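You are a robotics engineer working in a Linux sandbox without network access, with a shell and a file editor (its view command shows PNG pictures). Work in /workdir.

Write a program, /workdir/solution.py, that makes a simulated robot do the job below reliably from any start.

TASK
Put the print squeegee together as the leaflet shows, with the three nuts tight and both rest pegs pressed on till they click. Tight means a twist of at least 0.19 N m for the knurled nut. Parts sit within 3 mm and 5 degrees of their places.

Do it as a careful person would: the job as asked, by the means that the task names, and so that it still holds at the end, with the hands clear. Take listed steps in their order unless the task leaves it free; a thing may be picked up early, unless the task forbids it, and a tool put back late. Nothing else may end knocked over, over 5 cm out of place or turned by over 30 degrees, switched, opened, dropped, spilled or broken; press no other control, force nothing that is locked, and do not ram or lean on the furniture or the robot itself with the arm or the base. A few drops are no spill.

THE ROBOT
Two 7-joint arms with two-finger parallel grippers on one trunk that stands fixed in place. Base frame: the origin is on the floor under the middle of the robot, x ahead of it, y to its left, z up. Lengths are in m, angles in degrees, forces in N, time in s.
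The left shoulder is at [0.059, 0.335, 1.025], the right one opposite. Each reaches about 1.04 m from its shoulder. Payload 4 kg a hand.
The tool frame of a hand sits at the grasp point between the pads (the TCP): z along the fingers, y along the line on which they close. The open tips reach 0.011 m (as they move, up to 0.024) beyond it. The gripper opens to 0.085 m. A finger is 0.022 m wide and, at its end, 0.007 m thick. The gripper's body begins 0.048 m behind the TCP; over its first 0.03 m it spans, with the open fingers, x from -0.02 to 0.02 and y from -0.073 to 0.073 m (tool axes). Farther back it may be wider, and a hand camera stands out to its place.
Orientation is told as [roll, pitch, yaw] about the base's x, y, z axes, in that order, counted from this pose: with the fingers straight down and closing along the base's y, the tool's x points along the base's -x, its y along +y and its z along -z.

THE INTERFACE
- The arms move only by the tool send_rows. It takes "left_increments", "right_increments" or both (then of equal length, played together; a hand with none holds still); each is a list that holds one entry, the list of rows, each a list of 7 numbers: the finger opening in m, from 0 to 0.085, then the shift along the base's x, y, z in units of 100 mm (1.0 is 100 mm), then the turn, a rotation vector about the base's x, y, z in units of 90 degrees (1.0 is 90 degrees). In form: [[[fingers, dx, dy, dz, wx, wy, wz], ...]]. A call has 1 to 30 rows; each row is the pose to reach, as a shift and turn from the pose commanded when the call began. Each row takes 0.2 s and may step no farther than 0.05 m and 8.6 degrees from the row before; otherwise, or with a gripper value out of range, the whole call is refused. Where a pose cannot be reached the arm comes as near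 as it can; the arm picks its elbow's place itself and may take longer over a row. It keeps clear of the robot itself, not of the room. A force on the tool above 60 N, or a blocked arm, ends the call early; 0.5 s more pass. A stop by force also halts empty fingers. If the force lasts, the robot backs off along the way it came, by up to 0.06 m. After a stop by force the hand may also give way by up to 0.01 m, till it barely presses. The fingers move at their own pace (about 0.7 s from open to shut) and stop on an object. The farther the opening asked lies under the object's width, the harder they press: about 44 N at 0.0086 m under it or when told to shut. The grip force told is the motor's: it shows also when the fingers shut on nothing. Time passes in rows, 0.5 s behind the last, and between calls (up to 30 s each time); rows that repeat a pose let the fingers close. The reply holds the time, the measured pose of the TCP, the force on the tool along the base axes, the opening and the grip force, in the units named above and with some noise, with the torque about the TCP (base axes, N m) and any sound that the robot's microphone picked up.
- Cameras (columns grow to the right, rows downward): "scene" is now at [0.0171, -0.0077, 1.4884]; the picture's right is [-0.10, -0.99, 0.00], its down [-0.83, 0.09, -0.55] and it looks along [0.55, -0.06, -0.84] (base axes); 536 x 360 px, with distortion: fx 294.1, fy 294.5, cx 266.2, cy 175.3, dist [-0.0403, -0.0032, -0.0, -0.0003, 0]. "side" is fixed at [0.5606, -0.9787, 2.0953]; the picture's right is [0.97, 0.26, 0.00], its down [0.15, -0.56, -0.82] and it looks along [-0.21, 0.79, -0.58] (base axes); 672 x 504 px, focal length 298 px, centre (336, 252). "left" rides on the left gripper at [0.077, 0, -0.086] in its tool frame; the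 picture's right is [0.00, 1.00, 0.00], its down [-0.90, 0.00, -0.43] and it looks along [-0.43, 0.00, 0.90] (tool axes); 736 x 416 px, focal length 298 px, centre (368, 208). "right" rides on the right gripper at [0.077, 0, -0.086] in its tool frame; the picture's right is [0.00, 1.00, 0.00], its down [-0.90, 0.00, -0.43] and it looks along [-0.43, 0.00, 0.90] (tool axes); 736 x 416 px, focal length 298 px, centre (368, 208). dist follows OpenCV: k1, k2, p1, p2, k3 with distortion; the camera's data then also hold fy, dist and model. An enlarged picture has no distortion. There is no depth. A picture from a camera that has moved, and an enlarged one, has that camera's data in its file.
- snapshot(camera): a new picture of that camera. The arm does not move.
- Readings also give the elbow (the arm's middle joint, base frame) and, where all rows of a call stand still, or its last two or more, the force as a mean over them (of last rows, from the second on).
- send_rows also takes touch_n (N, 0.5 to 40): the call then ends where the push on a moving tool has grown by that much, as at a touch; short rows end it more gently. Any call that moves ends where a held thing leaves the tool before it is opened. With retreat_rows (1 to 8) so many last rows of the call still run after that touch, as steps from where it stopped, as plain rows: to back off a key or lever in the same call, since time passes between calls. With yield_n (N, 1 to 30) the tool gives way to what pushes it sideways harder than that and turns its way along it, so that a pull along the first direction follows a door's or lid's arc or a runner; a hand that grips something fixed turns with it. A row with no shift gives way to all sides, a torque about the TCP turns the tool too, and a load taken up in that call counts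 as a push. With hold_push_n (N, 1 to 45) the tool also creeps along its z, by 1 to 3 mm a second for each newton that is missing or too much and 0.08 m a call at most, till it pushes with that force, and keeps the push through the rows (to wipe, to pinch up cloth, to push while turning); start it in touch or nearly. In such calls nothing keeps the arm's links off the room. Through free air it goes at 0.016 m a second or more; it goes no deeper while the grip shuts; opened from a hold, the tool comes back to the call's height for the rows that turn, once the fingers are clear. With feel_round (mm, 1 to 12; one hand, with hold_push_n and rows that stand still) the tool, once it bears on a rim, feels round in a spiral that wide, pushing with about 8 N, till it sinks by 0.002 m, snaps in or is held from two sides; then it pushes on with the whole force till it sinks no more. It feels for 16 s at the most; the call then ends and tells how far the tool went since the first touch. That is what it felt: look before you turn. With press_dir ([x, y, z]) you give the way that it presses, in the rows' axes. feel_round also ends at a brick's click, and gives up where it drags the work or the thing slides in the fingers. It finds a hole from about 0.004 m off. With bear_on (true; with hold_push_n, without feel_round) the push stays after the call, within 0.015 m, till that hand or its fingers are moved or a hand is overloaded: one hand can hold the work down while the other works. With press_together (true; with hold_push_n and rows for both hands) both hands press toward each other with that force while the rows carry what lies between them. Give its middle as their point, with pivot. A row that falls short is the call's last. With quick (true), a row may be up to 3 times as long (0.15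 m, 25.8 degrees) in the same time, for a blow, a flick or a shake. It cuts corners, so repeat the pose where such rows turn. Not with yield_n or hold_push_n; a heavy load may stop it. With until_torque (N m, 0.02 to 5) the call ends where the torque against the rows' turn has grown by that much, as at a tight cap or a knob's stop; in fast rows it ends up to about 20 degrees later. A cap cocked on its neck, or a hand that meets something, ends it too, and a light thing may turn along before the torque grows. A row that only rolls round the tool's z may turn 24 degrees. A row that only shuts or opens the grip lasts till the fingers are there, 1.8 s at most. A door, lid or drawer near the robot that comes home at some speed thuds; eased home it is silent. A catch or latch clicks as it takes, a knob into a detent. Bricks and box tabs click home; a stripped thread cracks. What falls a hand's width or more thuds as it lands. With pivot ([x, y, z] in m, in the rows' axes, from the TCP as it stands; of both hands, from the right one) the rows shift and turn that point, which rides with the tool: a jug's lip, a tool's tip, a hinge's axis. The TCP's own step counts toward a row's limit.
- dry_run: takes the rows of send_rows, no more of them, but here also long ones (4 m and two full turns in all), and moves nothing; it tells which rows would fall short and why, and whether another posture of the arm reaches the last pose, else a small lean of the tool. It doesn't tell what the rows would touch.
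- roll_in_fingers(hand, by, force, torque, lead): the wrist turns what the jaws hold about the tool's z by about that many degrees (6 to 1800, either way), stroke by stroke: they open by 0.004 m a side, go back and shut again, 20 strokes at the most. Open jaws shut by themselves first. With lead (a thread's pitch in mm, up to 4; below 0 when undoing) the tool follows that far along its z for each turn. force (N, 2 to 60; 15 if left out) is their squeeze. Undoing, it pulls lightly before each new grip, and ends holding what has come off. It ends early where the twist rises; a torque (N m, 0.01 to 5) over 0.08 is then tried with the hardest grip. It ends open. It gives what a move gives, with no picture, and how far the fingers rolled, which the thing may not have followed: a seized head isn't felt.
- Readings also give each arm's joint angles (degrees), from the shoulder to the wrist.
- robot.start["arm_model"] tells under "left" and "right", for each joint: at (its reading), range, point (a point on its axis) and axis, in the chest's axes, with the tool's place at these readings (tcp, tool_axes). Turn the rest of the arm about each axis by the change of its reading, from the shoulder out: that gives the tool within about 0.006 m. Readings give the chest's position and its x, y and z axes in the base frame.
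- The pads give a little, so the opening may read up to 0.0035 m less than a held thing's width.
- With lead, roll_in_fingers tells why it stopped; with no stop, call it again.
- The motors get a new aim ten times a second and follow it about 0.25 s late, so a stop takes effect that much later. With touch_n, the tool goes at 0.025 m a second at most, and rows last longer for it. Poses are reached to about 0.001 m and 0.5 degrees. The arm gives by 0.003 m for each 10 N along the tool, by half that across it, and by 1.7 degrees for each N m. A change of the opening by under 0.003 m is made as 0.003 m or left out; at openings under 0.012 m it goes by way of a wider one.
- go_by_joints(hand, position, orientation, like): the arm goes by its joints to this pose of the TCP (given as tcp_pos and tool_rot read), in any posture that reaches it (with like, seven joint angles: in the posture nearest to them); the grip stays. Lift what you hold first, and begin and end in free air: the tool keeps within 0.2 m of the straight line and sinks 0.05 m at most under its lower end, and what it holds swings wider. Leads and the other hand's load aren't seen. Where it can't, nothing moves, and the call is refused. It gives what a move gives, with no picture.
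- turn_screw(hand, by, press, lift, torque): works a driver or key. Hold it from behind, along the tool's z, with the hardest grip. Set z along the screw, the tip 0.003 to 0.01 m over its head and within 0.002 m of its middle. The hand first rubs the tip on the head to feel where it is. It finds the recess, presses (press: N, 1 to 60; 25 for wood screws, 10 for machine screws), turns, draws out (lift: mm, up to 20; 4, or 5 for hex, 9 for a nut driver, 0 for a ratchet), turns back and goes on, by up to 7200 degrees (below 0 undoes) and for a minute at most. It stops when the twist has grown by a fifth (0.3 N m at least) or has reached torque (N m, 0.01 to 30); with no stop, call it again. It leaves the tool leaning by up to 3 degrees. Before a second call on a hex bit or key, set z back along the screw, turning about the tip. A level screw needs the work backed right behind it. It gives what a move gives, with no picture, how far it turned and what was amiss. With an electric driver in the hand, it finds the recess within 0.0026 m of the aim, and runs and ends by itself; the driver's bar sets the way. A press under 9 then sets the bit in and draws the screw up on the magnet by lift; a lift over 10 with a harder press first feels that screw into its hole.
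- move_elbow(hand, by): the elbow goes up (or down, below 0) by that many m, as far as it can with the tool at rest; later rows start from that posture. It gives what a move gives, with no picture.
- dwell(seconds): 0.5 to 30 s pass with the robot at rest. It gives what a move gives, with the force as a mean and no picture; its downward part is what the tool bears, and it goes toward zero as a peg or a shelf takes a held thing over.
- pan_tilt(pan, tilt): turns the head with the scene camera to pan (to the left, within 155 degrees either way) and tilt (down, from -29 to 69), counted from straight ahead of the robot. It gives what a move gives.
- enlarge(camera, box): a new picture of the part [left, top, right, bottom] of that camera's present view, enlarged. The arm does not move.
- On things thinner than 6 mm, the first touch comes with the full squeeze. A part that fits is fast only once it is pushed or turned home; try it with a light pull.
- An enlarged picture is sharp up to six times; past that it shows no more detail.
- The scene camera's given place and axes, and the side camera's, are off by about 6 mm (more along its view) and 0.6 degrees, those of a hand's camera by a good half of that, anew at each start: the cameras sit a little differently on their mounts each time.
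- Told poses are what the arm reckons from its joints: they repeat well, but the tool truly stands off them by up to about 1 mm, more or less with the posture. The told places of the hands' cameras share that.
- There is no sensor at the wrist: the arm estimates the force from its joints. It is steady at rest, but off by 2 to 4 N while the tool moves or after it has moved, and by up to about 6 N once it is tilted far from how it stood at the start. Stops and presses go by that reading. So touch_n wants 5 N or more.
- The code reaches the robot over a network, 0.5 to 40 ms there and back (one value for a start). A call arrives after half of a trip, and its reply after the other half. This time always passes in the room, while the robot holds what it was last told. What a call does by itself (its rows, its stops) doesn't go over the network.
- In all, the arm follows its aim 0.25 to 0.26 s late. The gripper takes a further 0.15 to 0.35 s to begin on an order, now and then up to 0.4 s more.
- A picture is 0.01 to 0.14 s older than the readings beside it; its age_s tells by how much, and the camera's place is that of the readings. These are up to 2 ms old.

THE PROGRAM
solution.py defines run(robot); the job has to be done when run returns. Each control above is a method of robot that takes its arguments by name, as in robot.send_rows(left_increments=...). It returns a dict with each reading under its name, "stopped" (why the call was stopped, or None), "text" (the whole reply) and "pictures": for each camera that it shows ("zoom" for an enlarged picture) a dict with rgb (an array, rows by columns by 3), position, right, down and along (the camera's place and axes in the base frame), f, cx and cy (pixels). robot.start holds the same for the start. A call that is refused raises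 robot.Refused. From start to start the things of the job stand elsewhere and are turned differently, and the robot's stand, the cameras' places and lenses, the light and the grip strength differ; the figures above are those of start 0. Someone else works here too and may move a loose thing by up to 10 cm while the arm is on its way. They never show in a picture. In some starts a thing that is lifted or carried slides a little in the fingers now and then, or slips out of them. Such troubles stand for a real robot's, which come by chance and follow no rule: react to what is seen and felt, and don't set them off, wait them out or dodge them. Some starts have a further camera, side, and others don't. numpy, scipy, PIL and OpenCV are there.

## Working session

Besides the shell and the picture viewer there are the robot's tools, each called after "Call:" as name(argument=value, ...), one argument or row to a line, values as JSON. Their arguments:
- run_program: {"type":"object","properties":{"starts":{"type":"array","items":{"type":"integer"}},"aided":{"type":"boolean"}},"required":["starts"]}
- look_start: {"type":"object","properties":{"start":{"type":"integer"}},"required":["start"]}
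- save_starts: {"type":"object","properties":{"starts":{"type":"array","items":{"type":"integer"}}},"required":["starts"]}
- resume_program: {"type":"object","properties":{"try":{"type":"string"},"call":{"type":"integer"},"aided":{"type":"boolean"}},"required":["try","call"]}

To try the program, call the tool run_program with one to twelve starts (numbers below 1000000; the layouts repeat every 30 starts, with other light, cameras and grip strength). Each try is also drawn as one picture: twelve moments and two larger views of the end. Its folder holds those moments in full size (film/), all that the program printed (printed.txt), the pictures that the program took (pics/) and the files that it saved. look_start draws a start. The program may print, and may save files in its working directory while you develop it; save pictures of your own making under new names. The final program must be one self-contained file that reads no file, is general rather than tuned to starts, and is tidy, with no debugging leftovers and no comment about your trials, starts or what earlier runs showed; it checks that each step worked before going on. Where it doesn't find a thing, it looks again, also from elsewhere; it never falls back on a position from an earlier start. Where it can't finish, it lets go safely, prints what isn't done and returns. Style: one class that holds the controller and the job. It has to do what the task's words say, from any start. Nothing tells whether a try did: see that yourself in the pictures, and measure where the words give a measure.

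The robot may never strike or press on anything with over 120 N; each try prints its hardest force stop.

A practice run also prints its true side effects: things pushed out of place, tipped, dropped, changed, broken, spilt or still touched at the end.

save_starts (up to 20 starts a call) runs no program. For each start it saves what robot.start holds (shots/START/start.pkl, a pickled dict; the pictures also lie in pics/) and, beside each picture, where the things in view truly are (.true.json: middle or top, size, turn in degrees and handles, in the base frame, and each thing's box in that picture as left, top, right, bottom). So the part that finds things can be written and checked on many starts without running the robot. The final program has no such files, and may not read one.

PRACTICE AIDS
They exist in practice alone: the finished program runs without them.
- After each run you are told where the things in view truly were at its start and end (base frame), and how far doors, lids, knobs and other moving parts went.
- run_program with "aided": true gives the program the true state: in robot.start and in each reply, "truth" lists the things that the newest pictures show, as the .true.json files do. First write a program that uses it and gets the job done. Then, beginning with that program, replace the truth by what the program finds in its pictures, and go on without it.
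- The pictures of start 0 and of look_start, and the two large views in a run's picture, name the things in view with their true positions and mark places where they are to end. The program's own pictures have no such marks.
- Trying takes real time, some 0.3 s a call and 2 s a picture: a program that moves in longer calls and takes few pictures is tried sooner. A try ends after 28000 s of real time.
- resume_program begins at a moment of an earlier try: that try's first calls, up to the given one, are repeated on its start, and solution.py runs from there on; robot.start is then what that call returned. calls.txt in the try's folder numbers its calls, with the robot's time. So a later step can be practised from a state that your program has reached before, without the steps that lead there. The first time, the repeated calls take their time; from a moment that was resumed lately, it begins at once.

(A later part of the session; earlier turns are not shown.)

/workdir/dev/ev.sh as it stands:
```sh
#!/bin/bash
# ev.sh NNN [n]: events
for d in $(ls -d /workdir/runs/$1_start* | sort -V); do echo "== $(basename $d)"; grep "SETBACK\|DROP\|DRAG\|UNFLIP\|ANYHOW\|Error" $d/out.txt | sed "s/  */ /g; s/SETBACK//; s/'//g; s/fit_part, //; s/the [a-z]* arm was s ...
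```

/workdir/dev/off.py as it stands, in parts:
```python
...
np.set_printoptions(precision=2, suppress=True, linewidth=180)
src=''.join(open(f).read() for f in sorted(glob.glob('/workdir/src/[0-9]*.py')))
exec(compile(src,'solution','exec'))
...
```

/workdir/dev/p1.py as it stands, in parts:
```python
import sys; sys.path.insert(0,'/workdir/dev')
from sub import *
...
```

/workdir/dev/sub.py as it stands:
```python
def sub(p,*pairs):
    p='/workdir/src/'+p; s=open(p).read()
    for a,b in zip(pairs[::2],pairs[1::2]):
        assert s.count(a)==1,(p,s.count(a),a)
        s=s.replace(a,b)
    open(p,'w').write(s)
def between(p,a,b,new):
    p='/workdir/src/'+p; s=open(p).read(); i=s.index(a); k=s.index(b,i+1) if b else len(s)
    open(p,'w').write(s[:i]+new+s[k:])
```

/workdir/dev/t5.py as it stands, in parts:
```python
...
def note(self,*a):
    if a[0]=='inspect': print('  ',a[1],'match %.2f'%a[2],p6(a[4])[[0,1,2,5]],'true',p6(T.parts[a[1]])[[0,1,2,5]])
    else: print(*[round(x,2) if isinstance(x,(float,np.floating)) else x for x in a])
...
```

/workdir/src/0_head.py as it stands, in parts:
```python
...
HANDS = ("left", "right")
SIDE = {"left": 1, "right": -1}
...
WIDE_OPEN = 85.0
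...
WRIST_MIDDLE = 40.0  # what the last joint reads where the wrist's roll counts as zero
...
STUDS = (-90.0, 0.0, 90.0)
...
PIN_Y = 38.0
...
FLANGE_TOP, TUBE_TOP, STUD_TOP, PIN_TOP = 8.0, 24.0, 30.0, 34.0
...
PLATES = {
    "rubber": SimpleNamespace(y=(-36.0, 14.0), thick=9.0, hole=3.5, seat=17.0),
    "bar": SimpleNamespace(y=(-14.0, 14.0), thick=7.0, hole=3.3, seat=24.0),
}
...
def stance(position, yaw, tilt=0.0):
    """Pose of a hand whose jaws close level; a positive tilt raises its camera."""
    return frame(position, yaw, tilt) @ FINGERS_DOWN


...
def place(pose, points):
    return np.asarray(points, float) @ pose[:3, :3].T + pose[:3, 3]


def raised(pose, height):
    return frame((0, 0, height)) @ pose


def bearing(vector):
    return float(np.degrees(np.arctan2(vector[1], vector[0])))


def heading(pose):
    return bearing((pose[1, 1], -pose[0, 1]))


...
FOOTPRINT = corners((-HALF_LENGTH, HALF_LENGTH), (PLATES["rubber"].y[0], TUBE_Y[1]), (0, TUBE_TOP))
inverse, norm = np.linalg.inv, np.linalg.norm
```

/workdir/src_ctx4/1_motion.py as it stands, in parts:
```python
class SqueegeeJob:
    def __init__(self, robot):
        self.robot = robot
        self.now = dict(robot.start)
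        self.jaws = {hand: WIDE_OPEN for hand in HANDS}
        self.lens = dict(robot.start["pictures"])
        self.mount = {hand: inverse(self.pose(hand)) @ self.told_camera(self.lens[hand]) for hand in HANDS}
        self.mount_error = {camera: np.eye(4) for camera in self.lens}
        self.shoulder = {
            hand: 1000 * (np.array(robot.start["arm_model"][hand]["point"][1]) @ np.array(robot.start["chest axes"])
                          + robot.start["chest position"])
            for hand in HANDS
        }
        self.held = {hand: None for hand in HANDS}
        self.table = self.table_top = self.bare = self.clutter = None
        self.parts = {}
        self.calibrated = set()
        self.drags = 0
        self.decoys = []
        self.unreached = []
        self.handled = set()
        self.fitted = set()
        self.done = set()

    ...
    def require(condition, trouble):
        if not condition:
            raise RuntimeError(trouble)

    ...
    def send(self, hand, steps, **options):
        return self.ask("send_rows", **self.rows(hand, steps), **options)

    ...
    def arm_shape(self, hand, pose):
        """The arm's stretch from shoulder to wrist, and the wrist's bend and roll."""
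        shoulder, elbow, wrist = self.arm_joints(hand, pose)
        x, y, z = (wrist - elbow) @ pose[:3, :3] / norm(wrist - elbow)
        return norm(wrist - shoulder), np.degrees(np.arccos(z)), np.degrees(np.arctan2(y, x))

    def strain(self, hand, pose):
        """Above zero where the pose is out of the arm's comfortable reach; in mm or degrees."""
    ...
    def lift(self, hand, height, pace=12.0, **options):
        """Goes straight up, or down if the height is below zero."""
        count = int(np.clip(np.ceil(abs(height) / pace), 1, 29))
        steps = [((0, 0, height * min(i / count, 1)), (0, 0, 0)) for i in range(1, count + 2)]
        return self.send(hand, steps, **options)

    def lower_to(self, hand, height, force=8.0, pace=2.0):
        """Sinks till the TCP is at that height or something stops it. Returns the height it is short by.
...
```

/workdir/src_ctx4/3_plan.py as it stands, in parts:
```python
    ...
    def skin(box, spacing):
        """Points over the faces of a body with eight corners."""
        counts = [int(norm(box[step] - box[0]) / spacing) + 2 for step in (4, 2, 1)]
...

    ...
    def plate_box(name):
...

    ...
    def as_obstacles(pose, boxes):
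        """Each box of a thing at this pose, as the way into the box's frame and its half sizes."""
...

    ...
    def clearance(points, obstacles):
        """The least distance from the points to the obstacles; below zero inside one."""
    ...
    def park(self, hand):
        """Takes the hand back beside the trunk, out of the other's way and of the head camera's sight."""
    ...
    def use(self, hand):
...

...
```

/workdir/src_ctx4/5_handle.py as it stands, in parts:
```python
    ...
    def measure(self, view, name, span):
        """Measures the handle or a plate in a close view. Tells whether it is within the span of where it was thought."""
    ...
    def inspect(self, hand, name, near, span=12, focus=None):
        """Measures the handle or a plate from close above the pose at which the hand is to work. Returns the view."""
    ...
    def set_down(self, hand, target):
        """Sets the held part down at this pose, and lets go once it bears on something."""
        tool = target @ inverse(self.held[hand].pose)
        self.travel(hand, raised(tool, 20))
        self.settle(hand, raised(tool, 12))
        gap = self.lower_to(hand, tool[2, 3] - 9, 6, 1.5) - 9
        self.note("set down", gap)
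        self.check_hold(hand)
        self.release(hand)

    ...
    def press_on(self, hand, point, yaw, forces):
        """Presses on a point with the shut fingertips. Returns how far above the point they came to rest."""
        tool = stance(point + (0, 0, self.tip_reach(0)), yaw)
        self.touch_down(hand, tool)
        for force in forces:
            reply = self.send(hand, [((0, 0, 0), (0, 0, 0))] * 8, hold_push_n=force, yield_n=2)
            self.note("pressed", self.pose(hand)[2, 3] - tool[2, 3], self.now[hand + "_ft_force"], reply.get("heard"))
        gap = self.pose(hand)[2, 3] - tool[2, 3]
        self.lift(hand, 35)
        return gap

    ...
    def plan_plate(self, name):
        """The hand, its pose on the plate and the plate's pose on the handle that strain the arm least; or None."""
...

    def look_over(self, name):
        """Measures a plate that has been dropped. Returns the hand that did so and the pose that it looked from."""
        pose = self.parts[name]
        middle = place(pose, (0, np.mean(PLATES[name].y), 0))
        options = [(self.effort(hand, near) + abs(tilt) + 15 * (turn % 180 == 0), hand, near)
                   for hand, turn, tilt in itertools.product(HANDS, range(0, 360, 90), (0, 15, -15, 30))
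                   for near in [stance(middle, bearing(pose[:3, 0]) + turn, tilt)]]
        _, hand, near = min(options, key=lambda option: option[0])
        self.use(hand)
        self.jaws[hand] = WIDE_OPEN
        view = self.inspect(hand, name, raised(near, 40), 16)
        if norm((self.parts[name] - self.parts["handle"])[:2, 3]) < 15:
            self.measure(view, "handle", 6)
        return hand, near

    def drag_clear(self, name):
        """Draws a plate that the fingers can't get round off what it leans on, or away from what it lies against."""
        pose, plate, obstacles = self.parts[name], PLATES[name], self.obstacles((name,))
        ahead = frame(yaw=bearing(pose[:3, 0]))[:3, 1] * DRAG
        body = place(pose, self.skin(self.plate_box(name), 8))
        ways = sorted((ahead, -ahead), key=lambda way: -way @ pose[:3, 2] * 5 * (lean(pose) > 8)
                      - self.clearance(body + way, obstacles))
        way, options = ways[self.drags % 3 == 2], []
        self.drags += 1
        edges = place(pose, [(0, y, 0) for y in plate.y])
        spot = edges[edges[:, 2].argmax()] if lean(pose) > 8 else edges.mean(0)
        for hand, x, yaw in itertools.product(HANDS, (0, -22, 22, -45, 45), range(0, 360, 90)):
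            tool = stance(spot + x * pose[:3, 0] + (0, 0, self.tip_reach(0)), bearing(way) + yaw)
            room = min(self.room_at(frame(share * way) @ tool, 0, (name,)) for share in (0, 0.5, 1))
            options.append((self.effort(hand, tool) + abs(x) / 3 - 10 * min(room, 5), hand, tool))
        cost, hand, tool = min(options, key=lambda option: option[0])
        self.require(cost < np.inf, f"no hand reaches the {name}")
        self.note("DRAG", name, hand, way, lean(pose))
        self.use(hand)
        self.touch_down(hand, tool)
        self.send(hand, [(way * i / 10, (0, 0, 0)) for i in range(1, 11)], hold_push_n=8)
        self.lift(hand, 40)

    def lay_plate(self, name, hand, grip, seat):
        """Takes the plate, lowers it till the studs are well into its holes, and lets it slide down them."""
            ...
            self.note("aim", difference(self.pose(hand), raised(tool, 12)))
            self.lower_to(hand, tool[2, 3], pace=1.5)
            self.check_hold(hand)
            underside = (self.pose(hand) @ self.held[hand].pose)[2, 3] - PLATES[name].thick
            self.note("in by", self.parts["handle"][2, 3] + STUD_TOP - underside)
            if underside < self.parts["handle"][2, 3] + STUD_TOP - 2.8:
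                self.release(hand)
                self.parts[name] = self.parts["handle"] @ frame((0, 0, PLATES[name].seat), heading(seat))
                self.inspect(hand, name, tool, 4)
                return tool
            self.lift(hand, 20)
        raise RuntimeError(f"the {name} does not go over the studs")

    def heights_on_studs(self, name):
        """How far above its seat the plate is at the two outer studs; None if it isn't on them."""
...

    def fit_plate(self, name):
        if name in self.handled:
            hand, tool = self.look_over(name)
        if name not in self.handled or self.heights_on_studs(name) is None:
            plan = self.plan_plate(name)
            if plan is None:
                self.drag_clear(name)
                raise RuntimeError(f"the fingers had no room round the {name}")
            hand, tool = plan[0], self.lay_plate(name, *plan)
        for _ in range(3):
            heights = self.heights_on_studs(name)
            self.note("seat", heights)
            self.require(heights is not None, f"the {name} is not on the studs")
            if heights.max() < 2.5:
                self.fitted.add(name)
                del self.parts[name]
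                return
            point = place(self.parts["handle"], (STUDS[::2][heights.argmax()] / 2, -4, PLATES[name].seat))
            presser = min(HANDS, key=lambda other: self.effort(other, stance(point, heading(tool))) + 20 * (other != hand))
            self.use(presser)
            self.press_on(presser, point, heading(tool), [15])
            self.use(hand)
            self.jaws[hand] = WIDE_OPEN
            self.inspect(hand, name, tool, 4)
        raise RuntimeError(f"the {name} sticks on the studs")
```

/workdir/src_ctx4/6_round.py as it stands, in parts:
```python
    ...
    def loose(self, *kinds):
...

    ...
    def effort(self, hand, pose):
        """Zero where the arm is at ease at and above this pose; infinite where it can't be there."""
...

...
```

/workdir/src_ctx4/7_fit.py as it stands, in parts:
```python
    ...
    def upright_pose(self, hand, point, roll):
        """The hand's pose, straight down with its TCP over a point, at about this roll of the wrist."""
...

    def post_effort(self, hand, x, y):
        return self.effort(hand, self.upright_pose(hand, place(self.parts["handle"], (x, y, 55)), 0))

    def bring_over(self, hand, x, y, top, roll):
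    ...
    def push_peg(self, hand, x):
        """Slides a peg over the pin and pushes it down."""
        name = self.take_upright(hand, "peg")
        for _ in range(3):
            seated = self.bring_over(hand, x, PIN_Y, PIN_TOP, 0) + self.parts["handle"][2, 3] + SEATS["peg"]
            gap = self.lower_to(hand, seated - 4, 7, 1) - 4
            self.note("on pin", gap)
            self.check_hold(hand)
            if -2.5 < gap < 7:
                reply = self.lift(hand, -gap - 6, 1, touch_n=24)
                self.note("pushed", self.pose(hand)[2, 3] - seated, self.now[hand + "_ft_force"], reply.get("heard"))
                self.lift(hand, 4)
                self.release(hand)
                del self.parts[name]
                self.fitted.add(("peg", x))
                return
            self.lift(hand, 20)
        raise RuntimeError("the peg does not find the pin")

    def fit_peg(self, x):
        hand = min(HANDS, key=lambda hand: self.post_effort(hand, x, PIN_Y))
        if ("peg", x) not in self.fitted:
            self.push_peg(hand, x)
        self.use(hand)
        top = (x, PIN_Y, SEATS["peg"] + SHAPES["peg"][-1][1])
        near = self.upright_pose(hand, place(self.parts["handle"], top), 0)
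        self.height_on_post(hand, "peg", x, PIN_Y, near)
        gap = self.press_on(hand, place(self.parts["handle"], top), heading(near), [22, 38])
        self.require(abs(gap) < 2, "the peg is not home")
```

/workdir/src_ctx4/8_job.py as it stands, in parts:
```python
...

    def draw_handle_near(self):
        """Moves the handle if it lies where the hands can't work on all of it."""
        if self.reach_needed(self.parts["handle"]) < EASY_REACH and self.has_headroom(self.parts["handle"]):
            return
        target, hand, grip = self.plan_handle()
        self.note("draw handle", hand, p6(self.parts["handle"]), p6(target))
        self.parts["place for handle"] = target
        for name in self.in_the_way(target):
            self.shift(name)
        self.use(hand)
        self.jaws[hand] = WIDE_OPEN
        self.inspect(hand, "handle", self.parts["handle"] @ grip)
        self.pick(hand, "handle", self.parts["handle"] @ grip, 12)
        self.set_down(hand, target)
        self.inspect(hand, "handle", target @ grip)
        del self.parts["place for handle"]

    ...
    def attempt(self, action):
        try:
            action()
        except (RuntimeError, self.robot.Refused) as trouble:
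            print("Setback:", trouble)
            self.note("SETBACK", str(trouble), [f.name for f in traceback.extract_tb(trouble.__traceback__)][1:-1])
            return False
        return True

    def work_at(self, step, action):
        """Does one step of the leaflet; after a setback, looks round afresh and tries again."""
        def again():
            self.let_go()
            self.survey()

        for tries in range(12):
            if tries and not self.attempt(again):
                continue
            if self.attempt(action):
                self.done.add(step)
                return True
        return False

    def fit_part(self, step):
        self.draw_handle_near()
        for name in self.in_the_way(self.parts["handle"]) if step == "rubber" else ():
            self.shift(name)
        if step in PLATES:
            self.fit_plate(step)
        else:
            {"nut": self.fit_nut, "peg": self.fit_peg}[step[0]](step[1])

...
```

```bash
cd /workdir && cat > dev/p2.py <<'E'
import sys; sys.path.insert(0,'/workdir/dev')
from sub import *
sub('7_fit.py','''        return self.effort(hand, self.upright_pose(hand, place(self.parts["handle"], (x, y, 55)), 0))
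''','''        return self.effort(hand, self.upright_pose(hand, place(self.parts["handle"], (x, y, PIN_TOP)), 0))
''','''        hand = min(HANDS, key=lambda hand: self.post_effort(hand, x, PIN_Y))
''','''        pin = place(self.parts["handle"], (x, PIN_Y, PIN_TOP))
        hand = min(HANDS, key=lambda hand: (self.post_effort(hand, x, PIN_Y), norm(pin - self.shoulder[hand])))
''')
between('5_handle.py','    def look_over','    def drag_clear','''    def look_over(self, name):
        """Measures a plate that has been let go, and with it the handle if the plate lies on it."""
        pose = self.parts[name]
        middle = place(pose, (0, np.mean(PLATES[name].y), 0))
        options = []
        for hand, turn, tilt in itertools.product(HANDS, range(0, 360, 90), (0, 15, -15, 30)):
            near = stance(middle, bearing(pose[:3, 0]) + turn, tilt)
            way = norm(self.pose(hand)[:3, 3] - middle) / 50
            options.append((self.effort(hand, near) + abs(tilt) + 15 * (turn % 180 == 0) + way, hand, near))
        _, hand, near = min(options, key=lambda option: option[0])
        self.use(hand)
        self.jaws[hand] = WIDE_OPEN
        view = self.inspect(hand, name, raised(near, 40), 16)
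        if norm((self.parts[name] - self.parts["handle"])[:2, 3]) < 15:
            self.measure(view, "handle", 6)

''')
sub('5_handle.py','''                self.inspect(hand, name, tool, 4)
                return tool
''','''                return
''')
between('5_handle.py','    def fit_plate','', '''    def press_plate(self, name, x):
        """Presses the plate down beside the stud at x."""
        point = place(self.parts["handle"], (x / 2, -4, PLATES[name].seat))
        yaws = heading(self.parts["handle"]) + np.arange(0, 360, 90)
        hand, yaw = min(itertools.product(HANDS, yaws), key=lambda way: self.strain(way[0], stance(point, way[1])))
        self.use(hand)
        self.press_on(hand, point, yaw, [15])

    def fit_plate(self, name):
        if name in self.handled:
            self.look_over(name)
        if name not in self.handled or self.heights_on_studs(name) is None:
            plan = self.plan_plate(name)
            if plan is None:
                self.drag_clear(name)
                raise RuntimeError(f"the fingers had no room round the {name}")
            self.lay_plate(name, *plan)
            self.look_over(name)
        for _ in range(3):
            heights = self.heights_on_studs(name)
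            self.note("seat", heights)
            self.require(heights is not None, f"the {name} is not on the studs")
            if heights.max() < 2.5:
                self.fitted.add(name)
                del self.parts[name]
                return
            self.press_plate(name, STUDS[::2][heights.argmax()])
            self.look_over(name)
        raise RuntimeError(f"the {name} sticks on the studs")

''')
sub('8_job.py','''    def draw_handle_near(self):
''','''    def plate_lies_on_handle(self):
        footprint = self.as_obstacles(self.parts["handle"], [FOOTPRINT])
        return any(self.clearance(place(self.parts[name], self.skin(self.plate_box(name), 12)), footprint) < 12
                   for name in self.loose(*PLATES) if name in self.handled)

    def draw_handle_near(self):
''','''        self.draw_handle_near()
''','''        if not self.plate_lies_on_handle():
            self.draw_handle_near()
''','except (RuntimeError, self.robot.Refused) as trouble:','except Exception as trouble:',
'''                self.done.add(step)
''','''                self.done.add(step)
                self.unreached.clear()
''','''self.note("SETBACK", str(trouble),''','''self.note("SETBACK", type(trouble).__name__.replace("RuntimeError", "") + str(trouble),''')
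E
python3 dev/p2.py; grep -n "table_top" src/*.py; grep "seat" runs/033_start*/out.txt | cut -c1-100
```

```text
src/1_motion.py:15:        self.table = self.table_top = self.bare = self.clutter = None
src/4_find.py:146:        self.table_top = cv2.fillConvexPoly(np.zeros(top.shape, np.uint8), hull, 1)
src/4_find.py:147:        self.bare = MAP_CELL * cv2.distanceTransform(self.table_top & (plain | under), cv2.DIST_L2, 5)
src/4_find.py:148:        taken = (self.table_top & seen & ~plain & ~under).astype(np.uint8)
runs/033_start32/out.txt: 162.3 seat [0.18 2.49]
runs/033_start32/out.txt: 201.6 seat [0.23 0.71]
runs/033_start35/out.txt: 217.5 seat [-0.02 -0.94]
runs/033_start35/out.txt: 253.4 seat [-0.25  0.33]
runs/033_start38/out.txt: 194.2 seat [-0.86  1.64]
runs/033_start38/out.txt: 229.4 seat [1.52 0.4 ]
runs/033_start46/out.txt: 166.3 seat [-0.42 -0.84]
runs/033_start46/out.txt: 271.6 seat [-1.3  -0.99]
runs/033_start47/out.txt: 169.4 seat [-0.71 -0.64]
runs/033_start47/out.txt: 207.8 seat [-0.09  1.36]
runs/033_start49/out.txt: 170.9 seat [ 0.19 -0.6 ]
runs/033_start49/out.txt: 207.9 seat [-0.48  4.6 ]
runs/033_start49/out.txt: 237.3 seat [-0.52  3.79]
runs/033_start49/out.txt: 269.0 seat [-0.52  2.97]
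runs/033_start49/out.txt: 322.4 seat [0.29 0.79]
```

```bash
cd /workdir && cat > dev/p3.py <<'E'
import sys; sys.path.insert(0,'/workdir/dev')
from sub import *
sub('1_motion.py','self.table = self.table_top = self.bare','self.table = self.bare')
sub('4_find.py','self.table_top = cv2','table_top = cv2','(self.table_top & (plain','(table_top & (plain','(self.table_top & seen','(table_top & seen')
E
python3 dev/p3.py; dev/mk.sh dev/full.py; cat dev/full.py; ls runs | sed 's/.*start//' | sort -n | uniq | tr '\n' ' '
```

```text
0 1 2 3 4 5 6 7 8 9 10 11 12 13 14 15 17 18 32 35 38 46 47 49 
```

Call:
run_program(
  starts=[16,19,60,61,63,64,66,67],
)

```text
start 16: the program ran to its end; ended at 1245 s after 479 calls; force stops 0; side effects: none; picture: runs/034_start16/film.png
truly, at the start (base frame, m): squeegee handle middle [0.663, -0.055, 0.757], turned -41.0 degrees; squeegee rubber middle [0.474, -0.118, 0.756], turned -44.0 degrees; clamp bar middle [0.681, 0.057, 0.755], turned -38.0 degrees; knurled nut middle [0.681, -0.306, 0.747], turned 94.0 degrees; knurled nut middle [0.64, -0.222, 0.747], turned -38.0 degrees; knurled nut middle [0.557, -0.101, 0.747], turned -138.0 degrees; rest peg middle [0.451, 0.114, 0.749], turned -73.0 degrees; rest peg middle [0.463, 0.003, 0.749], turned -79.0 degrees; batten rest middle [0.474, -0.118, 0.746], turned -44.0 degrees; batten rest middle [0.681, 0.057, 0.746], turned -38.0 degrees; motor plug middle [0.725, -0.388, 0.746], turned 45.0 degrees; motor plug middle [0.768, -0.344, 0.746], turned 45.0 degrees; leaflet middle [0.855, 0.149, 0.873], turned -33.0 degrees; motor plug middle [0.772, -0.391, 0.746], turned 45.0 degrees; motor plug middle [0.812, -0.3, 0.746], turned 45.0 degrees
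truly, at the end (base frame, m): squeegee handle middle [0.665, -0.057, 0.757], turned -42.0 degrees; squeegee rubber middle [0.644, -0.081, 0.752], turned -42.0 degrees; clamp bar middle [0.651, -0.073, 0.76], turned -42.0 degrees; knurled nut middle [0.718, -0.133, 0.771], turned -55.0 degrees; knurled nut middle [0.651, -0.073, 0.771], turned -94.0 degrees; knurled nut middle [0.584, -0.012, 0.771], turned 151.0 degrees; rest peg middle [0.643, -0.014, 0.776], turned -89.0 degrees; rest peg middle [0.71, -0.075, 0.776], turned 171.0 degrees; wired breadboard middle [0.746, 0.654, 0.91], turned -33.0 degrees; motor plug middle [0.725, -0.388, 0.746], turned 45.0 degrees; wire reel middle [0.693, 0.792, 0.914], turned -45.0 degrees; motor plug middle [0.772, -0.391, 0.746], turned 45.0 degrees; batten rest middle [0.474, -0.118, 0.746], turned -44.0 degrees
Setback: the right arm does not get to its aim
Setback: the right arm does not get to its aim
The squeegee is put together.

start 19: the program ran to its end; ended at 1170 s after 446 calls; force stops 0; side effects: none; picture: runs/034_start19/film.png
truly, at the start (base frame, m): squeegee handle middle [0.615, -0.095, 0.757], turned -51.0 degrees; squeegee rubber middle [0.453, -0.095, 0.756], turned -38.0 degrees; clamp bar middle [0.665, 0.014, 0.755], turned -60.0 degrees; knurled nut middle [0.779, -0.116, 0.747], turned 2.0 degrees; knurled nut middle [0.698, -0.311, 0.747], turned -152.0 degrees; knurled nut middle [0.607, -0.258, 0.747], turned -148.0 degrees; rest peg middle [0.525, 0.138, 0.749], turned -140.0 degrees; rest peg middle [0.457, 0.037, 0.749], turned -173.0 degrees; batten rest middle [0.453, -0.095, 0.746], turned -38.0 degrees; batten rest middle [0.665, 0.014, 0.746],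 turned -60.0 degrees; leaflet middle [0.817, 0.119, 0.873], turned -39.0 degrees; motor plug middle [0.689, -0.423, 0.746], turned 45.0 degrees; motor plug middle [0.733, -0.379, 0.746], turned 45.0 degrees; motor plug middle [0.777, -0.335, 0.746], turned 45.0 degrees; motor plug middle [0.737, -0.426, 0.746], turned 45.0 degrees; motor plug middle [0.78, -0.383, 0.746], turned 45.0 degrees
truly, at the end (base frame, m): squeegee handle middle [0.612, -0.097, 0.757], turned -52.0 degrees; squeegee rubber middle [0.587, -0.117, 0.752], turned -52.0 degrees; clamp bar middle [0.595, -0.11, 0.76], turned -52.0 degrees; knurled nut middle [0.651, -0.181, 0.771], turned -58.0 degrees; knurled nut middle [0.595, -0.11, 0.771], turned 68.0 degrees; knurled nut middle [0.54, -0.039, 0.771], turned 175.0 degrees; rest peg middle [0.653, -0.122, 0.776], turned -89.0 degrees; rest peg middle [0.598, -0.051, 0.776], turned 31.0 degrees; wired breadboard middle [0.71, 0.619, 0.91], turned -33.0 degrees; wire reel middle [0.657, 0.757, 0.914], turned -45.0 degrees; motor plug middle [0.689, -0.423, 0.746], turned 45.0 degrees; motor plug middle [0.737, -0.426, 0.746], turned 45.0 degrees; motor plug middle [0.733, -0.379, 0.746], turned 45.0 degrees; wire reel middle [0.838, 0.536, 0.914], turned -45.0 degrees; motor plug middle [0.78, -0.383, 0.746], turned 45.0 degrees
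The squeegee is put together.

start 60: the program ran to its end; ended at 1261 s after 475 calls; force stops 0; side effects: none; picture: runs/034_start60/film.png
truly, at the start (base frame, m): squeegee handle middle [0.66, -0.077, 0.757], turned -44.0 degrees; squeegee rubber middle [0.524, -0.142, 0.756], turned -43.0 degrees; clamp bar middle [0.668, 0.048, 0.755], turned -38.0 degrees; knurled nut middle [0.646, -0.25, 0.747], turned 61.0 degrees; knurled nut middle [0.643, -0.168, 0.747], turned 134.0 degrees; knurled nut middle [0.815, -0.095, 0.747], turned 164.0 degrees; rest peg middle [0.442, 0.127, 0.749], turned 90.0 degrees; rest peg middle [0.544, 0.028, 0.749], turned -83.0 degrees; batten rest middle [0.524, -0.142, 0.746], turned -43.0 degrees; batten rest middle [0.668, 0.048, 0.746], turned -38.0 degrees; motor plug middle [0.725, -0.388, 0.746], turned 45.0 degrees; motor plug middle [0.768, -0.344, 0.746], turned 45.0 degrees; motor plug middle [0.812, -0.3, 0.746], turned 45.0 degrees; leaflet middle [0.87, 0.133, 0.873], turned -31.0 degrees; motor plug middle [0.772, -0.391, 0.746], turned 45.0 degrees; motor plug middle [0.816, -0.347, 0.746], turned 45.0 degrees
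truly, at the end (base frame, m): squeegee handle middle [0.662, -0.079, 0.757], turned -45.0 degrees; squeegee rubber middle [0.64, -0.101, 0.752], turned -45.0 degrees; clamp bar middle [0.647, -0.094, 0.76], turned -45.0 degrees; knurled nut middle [0.647, -0.094, 0.771], turned -66.0 degrees; knurled nut middle [0.584, -0.03, 0.771], turned 125.0 degrees; knurled nut middle [0.711, -0.158, 0.771], turned 69.0 degrees; rest peg middle [0.642, -0.035, 0.776], turned 16.0 degrees; rest peg middle [0.706, -0.099, 0.776], turned -179.0 degrees; wired breadboard middle [0.746, 0.654, 0.91], turned -33.0 degrees; motor plug middle [0.725, -0.388, 0.746], turned 45.0 degrees; wire reel middle [0.693, 0.792, 0.914], turned -45.0 degrees; batten rest middle [0.523, -0.143, 0.746], turned -43.0 degrees; motor plug middle [0.772, -0.391, 0.746], turned 45.0 degrees
Setback: the nut 2 is not where it was seen
Setback: the right arm does not get to its aim
The squeegee is put together.

start 61: the program ran to its end; ended at 1400 s after 531 calls; force stops 0; side effects: none; picture: runs/034_start61/film.png
truly, at the start (base frame, m): squeegee handle middle [0.605, -0.022, 0.757], turned -56.0 degrees; squeegee rubber middle [0.534, -0.119, 0.756], turned -47.0 degrees; clamp bar middle [0.772, -0.039, 0.755], turned -53.0 degrees; knurled nut middle [0.762, -0.169, 0.747], turned 77.0 degrees; knurled nut middle [0.637, -0.287, 0.747], turned 114.0 degrees; knurled nut middle [0.782, -0.232, 0.747], turned -143.0 degrees; rest peg middle [0.39, 0.047, 0.749], turned 72.0 degrees; rest peg middle [0.461, -0.149, 0.749], turned 168.0 degrees; motor plug middle [0.725, -0.388, 0.746], turned 45.0 degrees; batten rest middle [0.534, -0.119, 0.746], turned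 -47.0 degrees; leaflet middle [0.8, 0.16, 0.873], turned -48.0 degrees; motor plug middle [0.768, -0.344, 0.746], turned 45.0 degrees; motor plug middle [0.772, -0.391, 0.746], turned 45.0 degrees; motor plug middle [0.812, -0.3, 0.746], turned 45.0 degrees; motor plug middle [0.816, -0.347, 0.746], turned 45.0 degrees; batten rest middle [0.772, -0.039, 0.746], turned -53.0 degrees
truly, at the end (base frame, m): squeegee handle middle [0.606, -0.023, 0.757], turned -57.0 degrees; squeegee rubber middle [0.58, -0.041, 0.752], turned -57.0 degrees; clamp bar middle [0.588, -0.035, 0.76], turned -57.0 degrees; knurled nut middle [0.589, -0.035, 0.771], turned -16.0 degrees; knurled nut middle [0.54, 0.041, 0.771], turned 125.0 degrees; knurled nut middle [0.638, -0.11, 0.771], turned -176.0 degrees; rest peg middle [0.596, 0.024, 0.776], turned 86.0 degrees; rest peg middle [0.645, -0.052, 0.776], turned 11.0 degrees; wired breadboard middle [0.746, 0.654, 0.91], turned -33.0 degrees; motor plug middle [0.725, -0.388, 0.746], turned 45.0 degrees; wire reel middle [0.693, 0.792, 0.914], turned -45.0 degrees; motor plug middle [0.772, -0.391, 0.746], turned 45.0 degrees
Setback: the nut 2 slipped out of the fingers
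Setback: the nut 1 slipped out of the fingers
Setback: the left arm was stopped on its way: stopped in row 6 (left hand): the held thing left the tool; the commanded pose is now the measured one
The squeegee is put together.

start 63: the program ran to its end; ended at 1202 s after 450 calls; force stops 0; side effects: none; picture: runs/034_start63/film.png
truly, at the start (base frame, m): squeegee handle middle [0.553, 0.036, 0.757], turned 143.0 degrees; squeegee rubber middle [0.529, -0.105, 0.756], turned -47.0 degrees; clamp bar middle [0.655, 0.079, 0.755], turned -48.0 degrees; knurled nut middle [0.696, -0.169, 0.747], turned 144.0 degrees; knurled nut middle [0.639, -0.243, 0.747], turned -154.0 degrees; knurled nut middle [0.709, -0.116, 0.747], turned -102.0 degrees; rest peg middle [0.303, 0.019, 0.749], turned 115.0 degrees; rest peg middle [0.453, 0.209, 0.749], turned 158.0 degrees; batten rest middle [0.529, -0.105, 0.746], turned -47.0 degrees; leaflet middle [0.761, 0.209, 0.873], turned -38.0 degrees; batten rest middle [0.655, 0.079, 0.746], turned -48.0 degrees; motor plug middle [0.689, -0.352, 0.746], turned 45.0 degrees; motor plug middle [0.733, -0.308, 0.746], turned 45.0 degrees; motor plug middle [0.737, -0.356, 0.746], turned 45.0 degrees; motor plug middle [0.777, -0.265, 0.746], turned 45.0 degrees; motor plug middle [0.78, -0.312, 0.746], turned 45.0 degrees
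truly, at the end (base frame, m): squeegee handle middle [0.552, 0.036, 0.757], turned 142.0 degrees; squeegee rubber middle [0.572, 0.061, 0.752], turned 143.0 degrees; clamp bar middle [0.564, 0.053, 0.76], turned -37.0 degrees; knurled nut middle [0.565, 0.052, 0.771], turned 151.0 degrees; knurled nut middle [0.636, -0.003, 0.771], turned 147.0 degrees; knurled nut middle [0.494, 0.107, 0.771], turned -100.0 degrees; rest peg middle [0.577, -0.005, 0.776], turned -70.0 degrees; rest peg middle [0.506, 0.05, 0.776], turned -25.0 degrees; wired breadboard middle [0.71, 0.69, 0.91], turned -33.0 degrees; motor plug middle [0.689, -0.352, 0.746], turned 45.0 degrees; wire reel middle [0.657, 0.828, 0.914], turned -45.0 degrees; motor plug middle [0.737, -0.356, 0.746], turned 45.0 degrees; motor plug middle [0.733, -0.308, 0.746], turned 45.0 degrees; wire reel middle [0.838, 0.606, 0.914], turned -45.0 degrees
Setback: the fingers missed the nut 2
The squeegee is put together.

start 64: the program ran to its end; ended at 1225 s after 457 calls; force stops 0; side effects: none; picture: runs/034_start64/film.png
truly, at the start (base frame, m): squeegee handle middle [0.667, 0.006, 0.757], turned 134.0 degrees; squeegee rubber middle [0.613, -0.069, 0.756], turned -40.0 degrees; clamp bar middle [0.77, 0.093, 0.755], turned -48.0 degrees; knurled nut middle [0.617, -0.186, 0.747], turned -50.0 degrees; knurled nut middle [0.758, -0.17, 0.747], turned 14.0 degrees; knurled nut middle [0.505, -0.063, 0.747], turned 12.0 degrees; rest peg middle [0.557, 0.23, 0.749], turned -173.0 degrees; rest peg middle [0.722, 0.05, 0.749], turned -156.0 degrees; batten rest middle [0.613, -0.069, 0.746], turned -40.0 degrees; motor plug middle [0.795, -0.317, 0.746], turned 45.0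 degrees; motor plug middle [0.839, -0.273, 0.746], turned 45.0 degrees
truly, at the end (base frame, m): squeegee handle middle [0.59, 0.06, 0.757], turned 133.0 degrees; squeegee rubber middle [0.614, 0.082, 0.752], turned 133.0 degrees; clamp bar middle [0.606, 0.075, 0.76], turned -47.0 degrees; knurled nut middle [0.606, 0.074, 0.771], turned -108.0 degrees; knurled nut middle [0.544, 0.14, 0.771], turned -2.0 degrees; knurled nut middle [0.667, 0.008, 0.771], turned -26.0 degrees; rest peg middle [0.547, 0.081, 0.776], turned 90.0 degrees; rest peg middle [0.609, 0.015, 0.776], turned 85.0 degrees
Setback: the nut 3 is not where it was seen
The squeegee is put together.

start 66: the program ran to its end; ended at 1254 s after 479 calls; force stops 0; side effects: none; picture: runs/034_start66/film.png
truly, at the start (base frame, m): squeegee handle middle [0.631, -0.084, 0.757], turned -46.0 degrees; squeegee rubber middle [0.523, -0.202, 0.756], turned -54.0 degrees; clamp bar middle [0.692, -0.022, 0.755], turned -36.0 degrees; knurled nut middle [0.528, 0.053, 0.747], turned -170.0 degrees; knurled nut middle [0.821, -0.185, 0.747], turned 56.0 degrees; knurled nut middle [0.78, -0.251, 0.747], turned 3.0 degrees; rest peg middle [0.5, -0.058, 0.749], turned -21.0 degrees; rest peg middle [0.438, 0.095, 0.749], turned -33.0 degrees; batten rest middle [0.523, -0.202, 0.746], turned -54.0 degrees; motor plug middle [0.689, -0.423, 0.746], turned 45.0 degrees; motor plug middle [0.733, -0.379, 0.746], turned 45.0 degrees; batten rest middle [0.692, -0.022, 0.746], turned -36.0 degrees; motor plug middle [0.737, -0.426, 0.746], turned 45.0 degrees; leaflet middle [0.853, 0.096, 0.873], turned -42.0 degrees; motor plug middle [0.777, -0.335, 0.746], turned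 45.0 degrees; motor plug middle [0.78, -0.383, 0.746], turned 45.0 degrees
truly, at the end (base frame, m): squeegee handle middle [0.629, -0.086, 0.757], turned -45.0 degrees; squeegee rubber middle [0.607, -0.11, 0.752], turned -45.0 degrees; clamp bar middle [0.614, -0.101, 0.76], turned -45.0 degrees; knurled nut middle [0.55, -0.038, 0.771], turned 137.0 degrees; knurled nut middle [0.678, -0.165, 0.771], turned -83.0 degrees; knurled nut middle [0.614, -0.101, 0.771], turned -30.0 degrees; rest peg middle [0.609, -0.043, 0.776], turned -79.0 degrees; rest peg middle [0.673, -0.106, 0.776], turned -137.0 degrees; wired breadboard middle [0.71, 0.619, 0.91], turned -33.0 degrees; wire reel middle [0.657, 0.757, 0.914], turned -45.0 degrees; motor plug middle [0.689, -0.423, 0.746], turned 45.0 degrees; batten rest middle [0.523, -0.203, 0.746], turned -54.0 degrees; motor plug middle [0.737, -0.426, 0.746], turned 45.0 degrees; motor plug middle [0.733, -0.379, 0.746], turned 45.0 degrees; wire reel middle [0.838, 0.536, 0.914], turned -45.0 degrees; motor plug middle [0.78, -0.383, 0.746], turned 45.0 degrees
Setback: the right arm does not get to its aim
Setback: the nut 2 slipped out of the fingers
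Setback: the nut 1 slipped out of the fingers
The squeegee is put together.

start 67: the program ran to its end; ended at 1193 s after 438 calls; force stops 0; side effects: none; picture: runs/034_start67/film.png
truly, at the start (base frame, m): squeegee handle middle [0.577, -0.082, 0.757], turned -56.0 degrees; squeegee rubber middle [0.507, -0.161, 0.756], turned -45.0 degrees; clamp bar middle [0.676, 0.019, 0.755], turned -54.0 degrees; knurled nut middle [0.734, -0.162, 0.747], turned 36.0 degrees; knurled nut middle [0.792, -0.155, 0.747], turned -38.0 degrees; knurled nut middle [0.688, -0.275, 0.747], turned 121.0 degrees; rest peg middle [0.421, 0.075, 0.749], turned -162.0 degrees; rest peg middle [0.484, 0.118, 0.749], turned -16.0 degrees; batten rest middle [0.507, -0.161, 0.746], turned -45.0 degrees; batten rest middle [0.676, 0.019, 0.746], turned -54.0 degrees; leaflet middle [0.863, 0.094, 0.873], turned -40.0 degrees; motor plug middle [0.689, -0.423, 0.746], turned 45.0 degrees; motor plug middle [0.733, -0.379, 0.746], turned 45.0 degrees; motor plug middle [0.777, -0.335, 0.746], turned 45.0 degrees; motor plug middle [0.737, -0.426, 0.746], turned 45.0 degrees; motor plug middle [0.78, -0.383, 0.746], turned 45.0 degrees
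truly, at the end (base frame, m): squeegee handle middle [0.579, -0.085, 0.757], turned -56.0 degrees; squeegee rubber middle [0.552, -0.102, 0.752], turned -56.0 degrees; clamp bar middle [0.561, -0.097, 0.76], turned -56.0 degrees; knurled nut middle [0.511, -0.022, 0.771], turned 62.0 degrees; knurled nut middle [0.611, -0.171, 0.771], turned -130.0 degrees; knurled nut middle [0.561, -0.097, 0.771], turned 75.0 degrees; rest peg middle [0.568, -0.038, 0.776], turned -71.0 degrees; rest peg middle [0.618, -0.113, 0.776], turned 46.0 degrees; wired breadboard middle [0.71, 0.619, 0.91], turned -33.0 degrees; wire reel middle [0.657, 0.757, 0.914], turned -45.0 degrees; motor plug middle [0.689, -0.423, 0.746], turned 45.0 degrees; motor plug middle [0.737, -0.426, 0.746], turned 45.0 degrees; motor plug middle [0.733, -0.379, 0.746], turned 45.0 degrees; batten rest middle [0.506, -0.162, 0.746], turned -45.0 degrees; wire reel middle [0.838, 0.536, 0.914], turned -45.0 degrees; motor plug middle [0.78, -0.383, 0.746], turned 45.0 degrees
The squeegee is put together.
```

```bash
cd /workdir && dev/ev.sh 034 | cut -c1-170; grep -h "SHORT" runs/034*/out.txt | cut -c1-260; grep -h "seat" runs/034*/out.txt | cut -c8-40 | tr '\n' ' '
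```

```text
== 034_start16
 978.6  the right arm does not get to its aim [fit_peg, push_peg, bring_over, travel]
 989.5 UNFLIP [31.4, 54.4, 8.2, 33.8, 173.9, -92.2, 176.0] [ 633.8 -11.9 969.8 0.5 -0.1 -157.2]
1062.0 UNFLIP [13.7, 20.2, 53.2, 104.4, 162.1, -64.1, -24.2] [ 409.6 -499.8 969.9 0.1 -0.1 -69.9]
1128.7 ANYHOW 3.03 90.15
== 034_start19
== 034_start60
 479.8  the nut 2 is not where it was seen [fit_nut, start_nut, take_upright, inspect_round]
1025.3 UNFLIP [-75.4, 49.7, -93.2, 101.4, 49.7, 85.0, 84.5] [409.7 500.5 970.1 0. 0.1 70.1]
1212.8  the right arm does not get to its aim [fit_peg, height_on_post, inspect, travel]
1216.3 UNFLIP [21.0, 62.6, 8.4, 16.2, 172.8, -101.6, 175.9] [ 700.4 -98.8 968.8 0.4 -0.3 -165.6]
== 034_start61
 224.9  the nut 2 slipped out of the fingers [fit_nut, start_nut, take_upright, shift, pick, check_hold]
 283.9  the nut 1 slipped out of the fingers [fit_nut, start_nut, take_upright, pick, check_hold]
 578.8   6 (left hand): the held thing left the tool [fit_nut, start_nut, bring_over, inspect, travel, <genexpr>, follow]
 640.6 ANYHOW 2.72 89.79
1191.6 UNFLIP [23.8, 27.3, 71.7, 104.5, 152.4, -68.8, -13.4] [ 409.5 -500.3 970.1 -0.2 0. -69.9]
== 034_start63
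 459.3  the fingers missed the nut 2 [fit_nut, start_nut, take_upright, shift]
== 034_start64
 265.7  the nut 3 is not where it was seen [fit_nut, start_nut, take_upright, inspect_round]
== 034_start66
 205.9  the right arm does not get to its aim [fit_plate, lay_plate, inspect, travel]
 208.7 UNFLIP [-6.0, 83.8, -107.3, 69.2, -89.8, -108.5, 175.3] [ 603.4 -121.6 872. 0. -0.1 -120.6]
 791.8  the nut 2 slipped out of the fingers [fit_nut, start_nut, take_upright, shift, set_down, check_hold]
 821.7  the nut 1 slipped out of the fingers [fit_nut, start_nut, take_upright, pick, check_hold]
1241.2 UNFLIP [12.5, 20.0, 51.6, 104.2, 162.5, -64.2, -24.7] [ 409.9 -500.3 969.9 0.1 0.1 -69.9]
== 034_start67
 978.6 SHORT [ 645.13  -14.38  815.44    0.      0.   -135.  ] [676.43  82.13  -5.03] [30.7, 60.3, 5.7, 46.5, 175.2, -73.6, 175.4] [ 644.1  -10.6  833.1    0.3   -0.2 -158.1]
 980.1 SHORT [ 480.7   37.1  791.1    0.     0.  -104.8] [568.2   69.95  -4.52] [31.2, 59.7, 5.6, 48.0, 175.2, -72.7, 175.4] [ 638.5   -7.4  831.9    0.3   -0.1 -157.6]
1212.8 SHORT [ 705.67  -97.89  833.15    0.      0.   -135.  ] [698.69  86.83   8.12] [21.9, 64.5, 6.1, 37.2, 174.8, -78.6, 175.4] [ 705.6  -94.1  832.2    0.4   -0.1 -166.4]
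 205.9 SHORT [673.79  -6.59 847.02   0.01   0.02 -36.55] [704.79  88.99 100.02] [-2.8, 84.1, -101.9, 64.6, -90.3, -103.4, 175.5] [ 617.6  -94.1  842.8    0.    -0.1 -122. ]
seat [0.62 0.1 ] seat [0.76 0.21] seat [0.47 0.03] seat [0.81 0.26] seat [0.6  0.21] seat [0.87 0.45] seat [0.22 0.72] seat [0.71 1.  ] seat [ 0.59 -0.53] seat [-0.01  0.96] seat [ 0.54 -0.41] seat [0.66 0.09] seat [0.66 0.23] seat [0.73 0.58] seat [0.56 0.7 ] seat [-0.08  2.73] seat [0.56 0.85] 
```

```bash
cd /workdir && awk '$1>945 && $1<981 && $2=="r"' runs/034_start16/joints.txt | cut -c1-130 | awk 'NR%1==0' | tail -22; echo; awk '$1>185 && $1<207 && $2=="r"' runs/034_start66/joints.txt | cut -c1-130; python3 - <<'E'
import pickle
s=pickle.load(open('/workdir/shots/0/start.pkl','rb'))
print(s['arm_model']['right']['range'])
E
```

```text
945.8 r 38 57 17 130 38 -67 -10 | 470 20 766 0 54 -120 | 329 44 -109 | -111 303 113 | 16 stopped in row 12 (right hand): the forc 
947.4 r 38 57 17 131 38 -68 -9 | 470 20 766 0 54 -120 | 329 44 -110 | -110 303 113 | 8 stopped in row 5 (right hand): the force 
948.7 r 38 57 17 131 37 -68 -9 | 470 20 766 0 54 -120 | 329 44 -110 | -110 303 113 | 2  
950.0 r 37 52 17 132 40 -64 -11 | 470 20 796 0 54 -120 | 322 42 -108 | -116 293 117 | 4  
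953.1 r 59 48 40 92 138 -54 -93 | 480 -8 811 0 5 -90 | 526 64 11 | -196 255 72 | 10  
956.2 r 65 56 46 82 137 -60 -115 | 480 37 791 0 0 -105 | 568 70 -5 | -214 236 52 | 4  
959.4 r 65 57 45 83 136 -58 -114 | 481 37 771 0 0 -105 | 566 68 -5 | -213 240 52 | 8  
960.7 r 65 57 45 83 136 -58 -114 | 481 37 771 0 0 -105 | 566 68 -5 | -214 239 52 | 2  
962.0 r 65 55 46 82 138 -61 -116 | 480 37 796 0 0 -105 | 569 70 -4 | -214 237 51 | 4  
964.4 r 44 65 53 47 134 -84 -144 | 646 -14 850 0 0 -135 | 683 86 -3 | -100 183 17 | 9  
971.5 r 39 61 30 47 153 -77 -1 | 645 -14 842 0 0 15 | 682 85 146 | -87 145 46 | 20  
976.0 r 38 61 27 48 156 -76 148 | 645 -14 834 0 0 165 | 680 84 -64 | -85 142 49 | 20  
977.8 r 30 60 5 47 175 -73 175 | 645 -12 833 0 0 -159 | 680 84 -28 | -64 99 59 | 10  SHORT
978.6 r 31 60 6 46 175 -74 175 | 644 -11 833 0 0 -158 | 681 85 -28 | -64 98 59 | 6  SHORT
979.3 r 31 60 6 47 175 -73 175 | 641 -8 833 0 0 -158 | 679 84 -28 | -66 99 60 | 10  SHORT
980.1 r 31 60 6 48 175 -73 175 | 638 -7 832 0 0 -158 | 677 84 -28 | -67 101 61 | 10  SHORT

187.3 r -9 52 -59 81 -136 -72 80 | 551 -140 887 0 -1 134 | 555 77 -105 | -17 18 22 | 6  
190.4 r -2 64 -54 69 -130 -70 84 | 620 -117 801 0 0 134 | 604 73 -100 | -10 11 14 | 7  
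192.4 r -2 64 -54 69 -130 -70 83 | 620 -117 799 0 0 134 | 603 73 -100 | -10 12 14 | 2  
194.9 r -2 65 -53 69 -129 -69 83 | 620 -118 786 0 0 134 | 601 72 -101 | -9 12 13 | 10  
196.2 r -2 65 -53 69 -129 -69 83 | 620 -117 787 0 0 134 | 602 72 -101 | -10 12 15 | 2  
197.6 r -2 63 -54 68 -131 -72 84 | 620 -117 816 0 0 134 | 605 75 -100 | -10 12 13 | 4  
200.7 r -5 67 -70 68 -119 -81 167 | 608 -107 843 0 0 -136 | 604 77 -11 | 9 -12 -28 | 13  
205.2 r -3 84 -102 65 -90 -103 176 | 618 -94 842 0 0 -122 | 618 78 4 | 39 -21 -144 | 15  SHORT
205.9 r -3 84 -102 65 -90 -103 176 | 618 -94 843 0 0 -122 | 617 78 4 | 39 -20 -143 | 13  SHORT
[[-175.0, 175.0], [-126.0, 126.0], [-175.0, 175.0], [2.0, 145.0], [-175.0, 175.0], [-117.0, 117.0], [-175.0, 175.0]]
```

```bash
cd /workdir && cat > dev/p4.py <<'E'
import sys; sys.path.insert(0,'/workdir/dev')
from sub import *
between('1_motion.py','    def roll_needed','    @staticmethod\n    def line','''    def is_flipped(self, hand):
        """Whether the wrist is bent the other way than it is when parked."""
        return self.now[hand + "_joint angles"][5] < 0

    def roll_needed(self, hand, goal):
        """By how much the wrist has to roll, between its stops, to get to this pose."""
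        now, then = (self.arm_shape(hand, pose)[2] for pose in (self.pose(hand), goal))
        joint = SIDE[hand] * self.now[hand + "_joint angles"][6]
        overshoot = joint - (then - now) if self.is_flipped(hand) else joint + now - SIDE[hand] * WRIST_MIDDLE
        return then - now + 360 * round(overshoot / 360)

''')
between('3_plan.py','    def use','    def viewpoint','''    def use(self, hand):
        """Gets the other hand out of the way, and this one, if empty, into its usual posture."""
        for other in HANDS:
            if other != hand or (self.is_flipped(hand) and not self.held[hand]):
                self.park(other)

''')
E
python3 dev/p4.py; grep -B5 -A3 "missed the" runs/034_start63/out.txt | cut -c1-170; grep -c "" runs/034*/joints.txt | head -1; for d in runs/034*; do awk '$8<0{n++} END{printf "%d ", n}' $d/joints.txt; done
```

```text
 446.4 v27_inspect_nut.jpg match 0.92 change [-0.03  0.2   0.44 -0.   -0.    0.  ] at [639.23  -1.41 764.4    0.     0.01 144.32]
 446.4 STEP ['nut', 0.0]
 452.6    fits 3.01 0.0
 452.6 v28_inspect_nut2.jpg match 0.97 change [-0.37  0.11 -0.15 -0.    0.    0.  ] at [ 709.32 -116.15  740.07   -0.      0.      0.  ]
 452.6 shift nut 2 right 11.0 0.0 0.0 [420.    -0.   740.22]
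 459.3 SETBACK the fingers missed the nut 2 ['fit_part', 'fit_nut', 'start_nut', 'take_upright', 'shift']
 465.0 leaflet 0.7097921
 472.8 v29_inspect_handle.jpg match 0.91 change [ 0.  0.  0.  0.  0. -0.] at [565.24  51.73 740.37   0.     0.   144.04]
 472.8    [0.91, 0.9, 0.52, 0.43, 0.44, 0.41]
runs/034_start16/joints.txt:293
42 0 36 79 0 13 54 5 
```

```bash
cd /workdir && grep -A12 "missed the" runs/034_start63/out.txt | grep "guess nut\|survey" | cut -c1-220; cat > dev/strip.py <<'E'
import re, glob, ast, sys
s=''.join(open(f).read() for f in sorted(glob.glob('/workdir/src/[0-9]*.py')))
s=''.join(l for l in s.splitlines(True) if not re.match(r'\s*(if stopped: )?self\.note\(',l))
for a,b in [('        gap = self.lower_to(hand, tool[2, 3] - 9, 6, 1.5) - 9\n','        self.lower_to(hand, tool[2, 3] - 9, 6, 1.5)\n'),
            ('            reply = self.send(hand, [((0, 0, 0), (0, 0, 0))] * 8','            self.send(hand, [((0, 0, 0), (0, 0, 0))] * 8'),
            ('                reply = self.lift(hand, -gap - 6','                self.lift(hand, -gap - 6')]:
    if a in s: s=s.replace(a,b)
s=s.rstrip()+'\n'
open('/workdir/dev/clean.py','w').write(s)
t=ast.parse(s)
for f in ast.walk(t):
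    if isinstance(f,ast.FunctionDef):
        st={n.id for n in ast.walk(f) if isinstance(n,ast.Name) and isinstance(n.ctx,ast.Store)}|{a.arg for a in f.args.args}
        ld={n.id for n in ast.walk(f) if isinstance(n,ast.Name) and isinstance(n.ctx,ast.Load)}
        if st-ld-{'_'}: print('unused in',f.name,st-ld-{'_'})
        if len(re.findall(r'\b'+f.name+r'\b',s))<2 and f.name!='__init__': print('unused def',f.name)
for n in t.body:
    if isinstance(n,ast.Assign):
        for x in ast.walk(n.targets[0]):
            if isinstance(x,ast.Name) and len(re.findall(r'\b'+x.id+r'\b',s))<2: print('unused const',x.id)
for i,l in enumerate(s.splitlines(),1):
    if len(l)>120: print('long',i,len(l),l.strip()[:70])
print(len(s.splitlines()),'lines', 'note' in s, 'p6' in s)
E
python3 dev/strip.py; python3 -m pyflakes --version; python3 -m pycodestyle --version; python3 -m black --version
```

```text
 472.8    guess nut [428. 399.] 437 39 20 0.55 1.0 2.98
 472.8    guess nut [515. 408.] 323 59 11 0.5 0.93 6.72
 472.8    guess nut [ 697. -170.] 453 26 21 0.83 0.0 0.08
 472.8    guess nut [ 692. -355.] 302 29 15 0.7 0.05 1.69
 472.8    guess nut [ 755. -174.] 460 28 20 0.84 0.0 0.1
 472.8 survey {'nut', 'handle', 'leaflet', 'peg'} {'leaflet': [704.0, 136.0, 740.0], 'rest of rubber': [537.0, -98.0, 740.0], 'rest of bar': [654.0, 78.0, 740.0], 'handle': [565.0, 52.0, 740.0], 'nut 1': [697.0, -170.0, 
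unused in grip_yaws {'self'}
unused in attempt {'self'}
long 979 121 if doubt < 2.5 and len(chosen) < wanted[kind] and all(norm(middle - ot
long 980 127 self.parts[f"{kind} {len(chosen) + 1}"] = self.on_table(kind, frame(ti
long 1003 125 chosen.append(max(poses, key=lambda pose: min(norm(difference(pose, ot
long 1093 122 """Measures the handle or a plate in a close view. Tells whether it is
long 1277 132 return raised(tool, self.parts["handle"][2, 3] + TUBE_TOP + 1 - place(
long 1353 121 options.append((self.effort(hand, pose) + self.crowding(pose) + abs(ti
long 1476 123 if room[index] > 32 and reach[:, index].max() < 690 and all(norm(place
long 1602 124 for spot, aside, tilt, spin in itertools.product(spots, (-60, -30, 0, 
long 1618 131 fetches = ("nut", x) in self.fitted or any(self.upright_grip(hands[0],
long 1743 125 return self.clearance(place(handle, sweep), self.as_obstacles(self.par
long 1850 124 missing = [step if step in PLATES else f"{step[0]} at {step[1]:+.0f} m
1855 lines False False
python3.13: No module named pyflakes
python3.13: No module named pycodestyle
python3.13: No module named black
```

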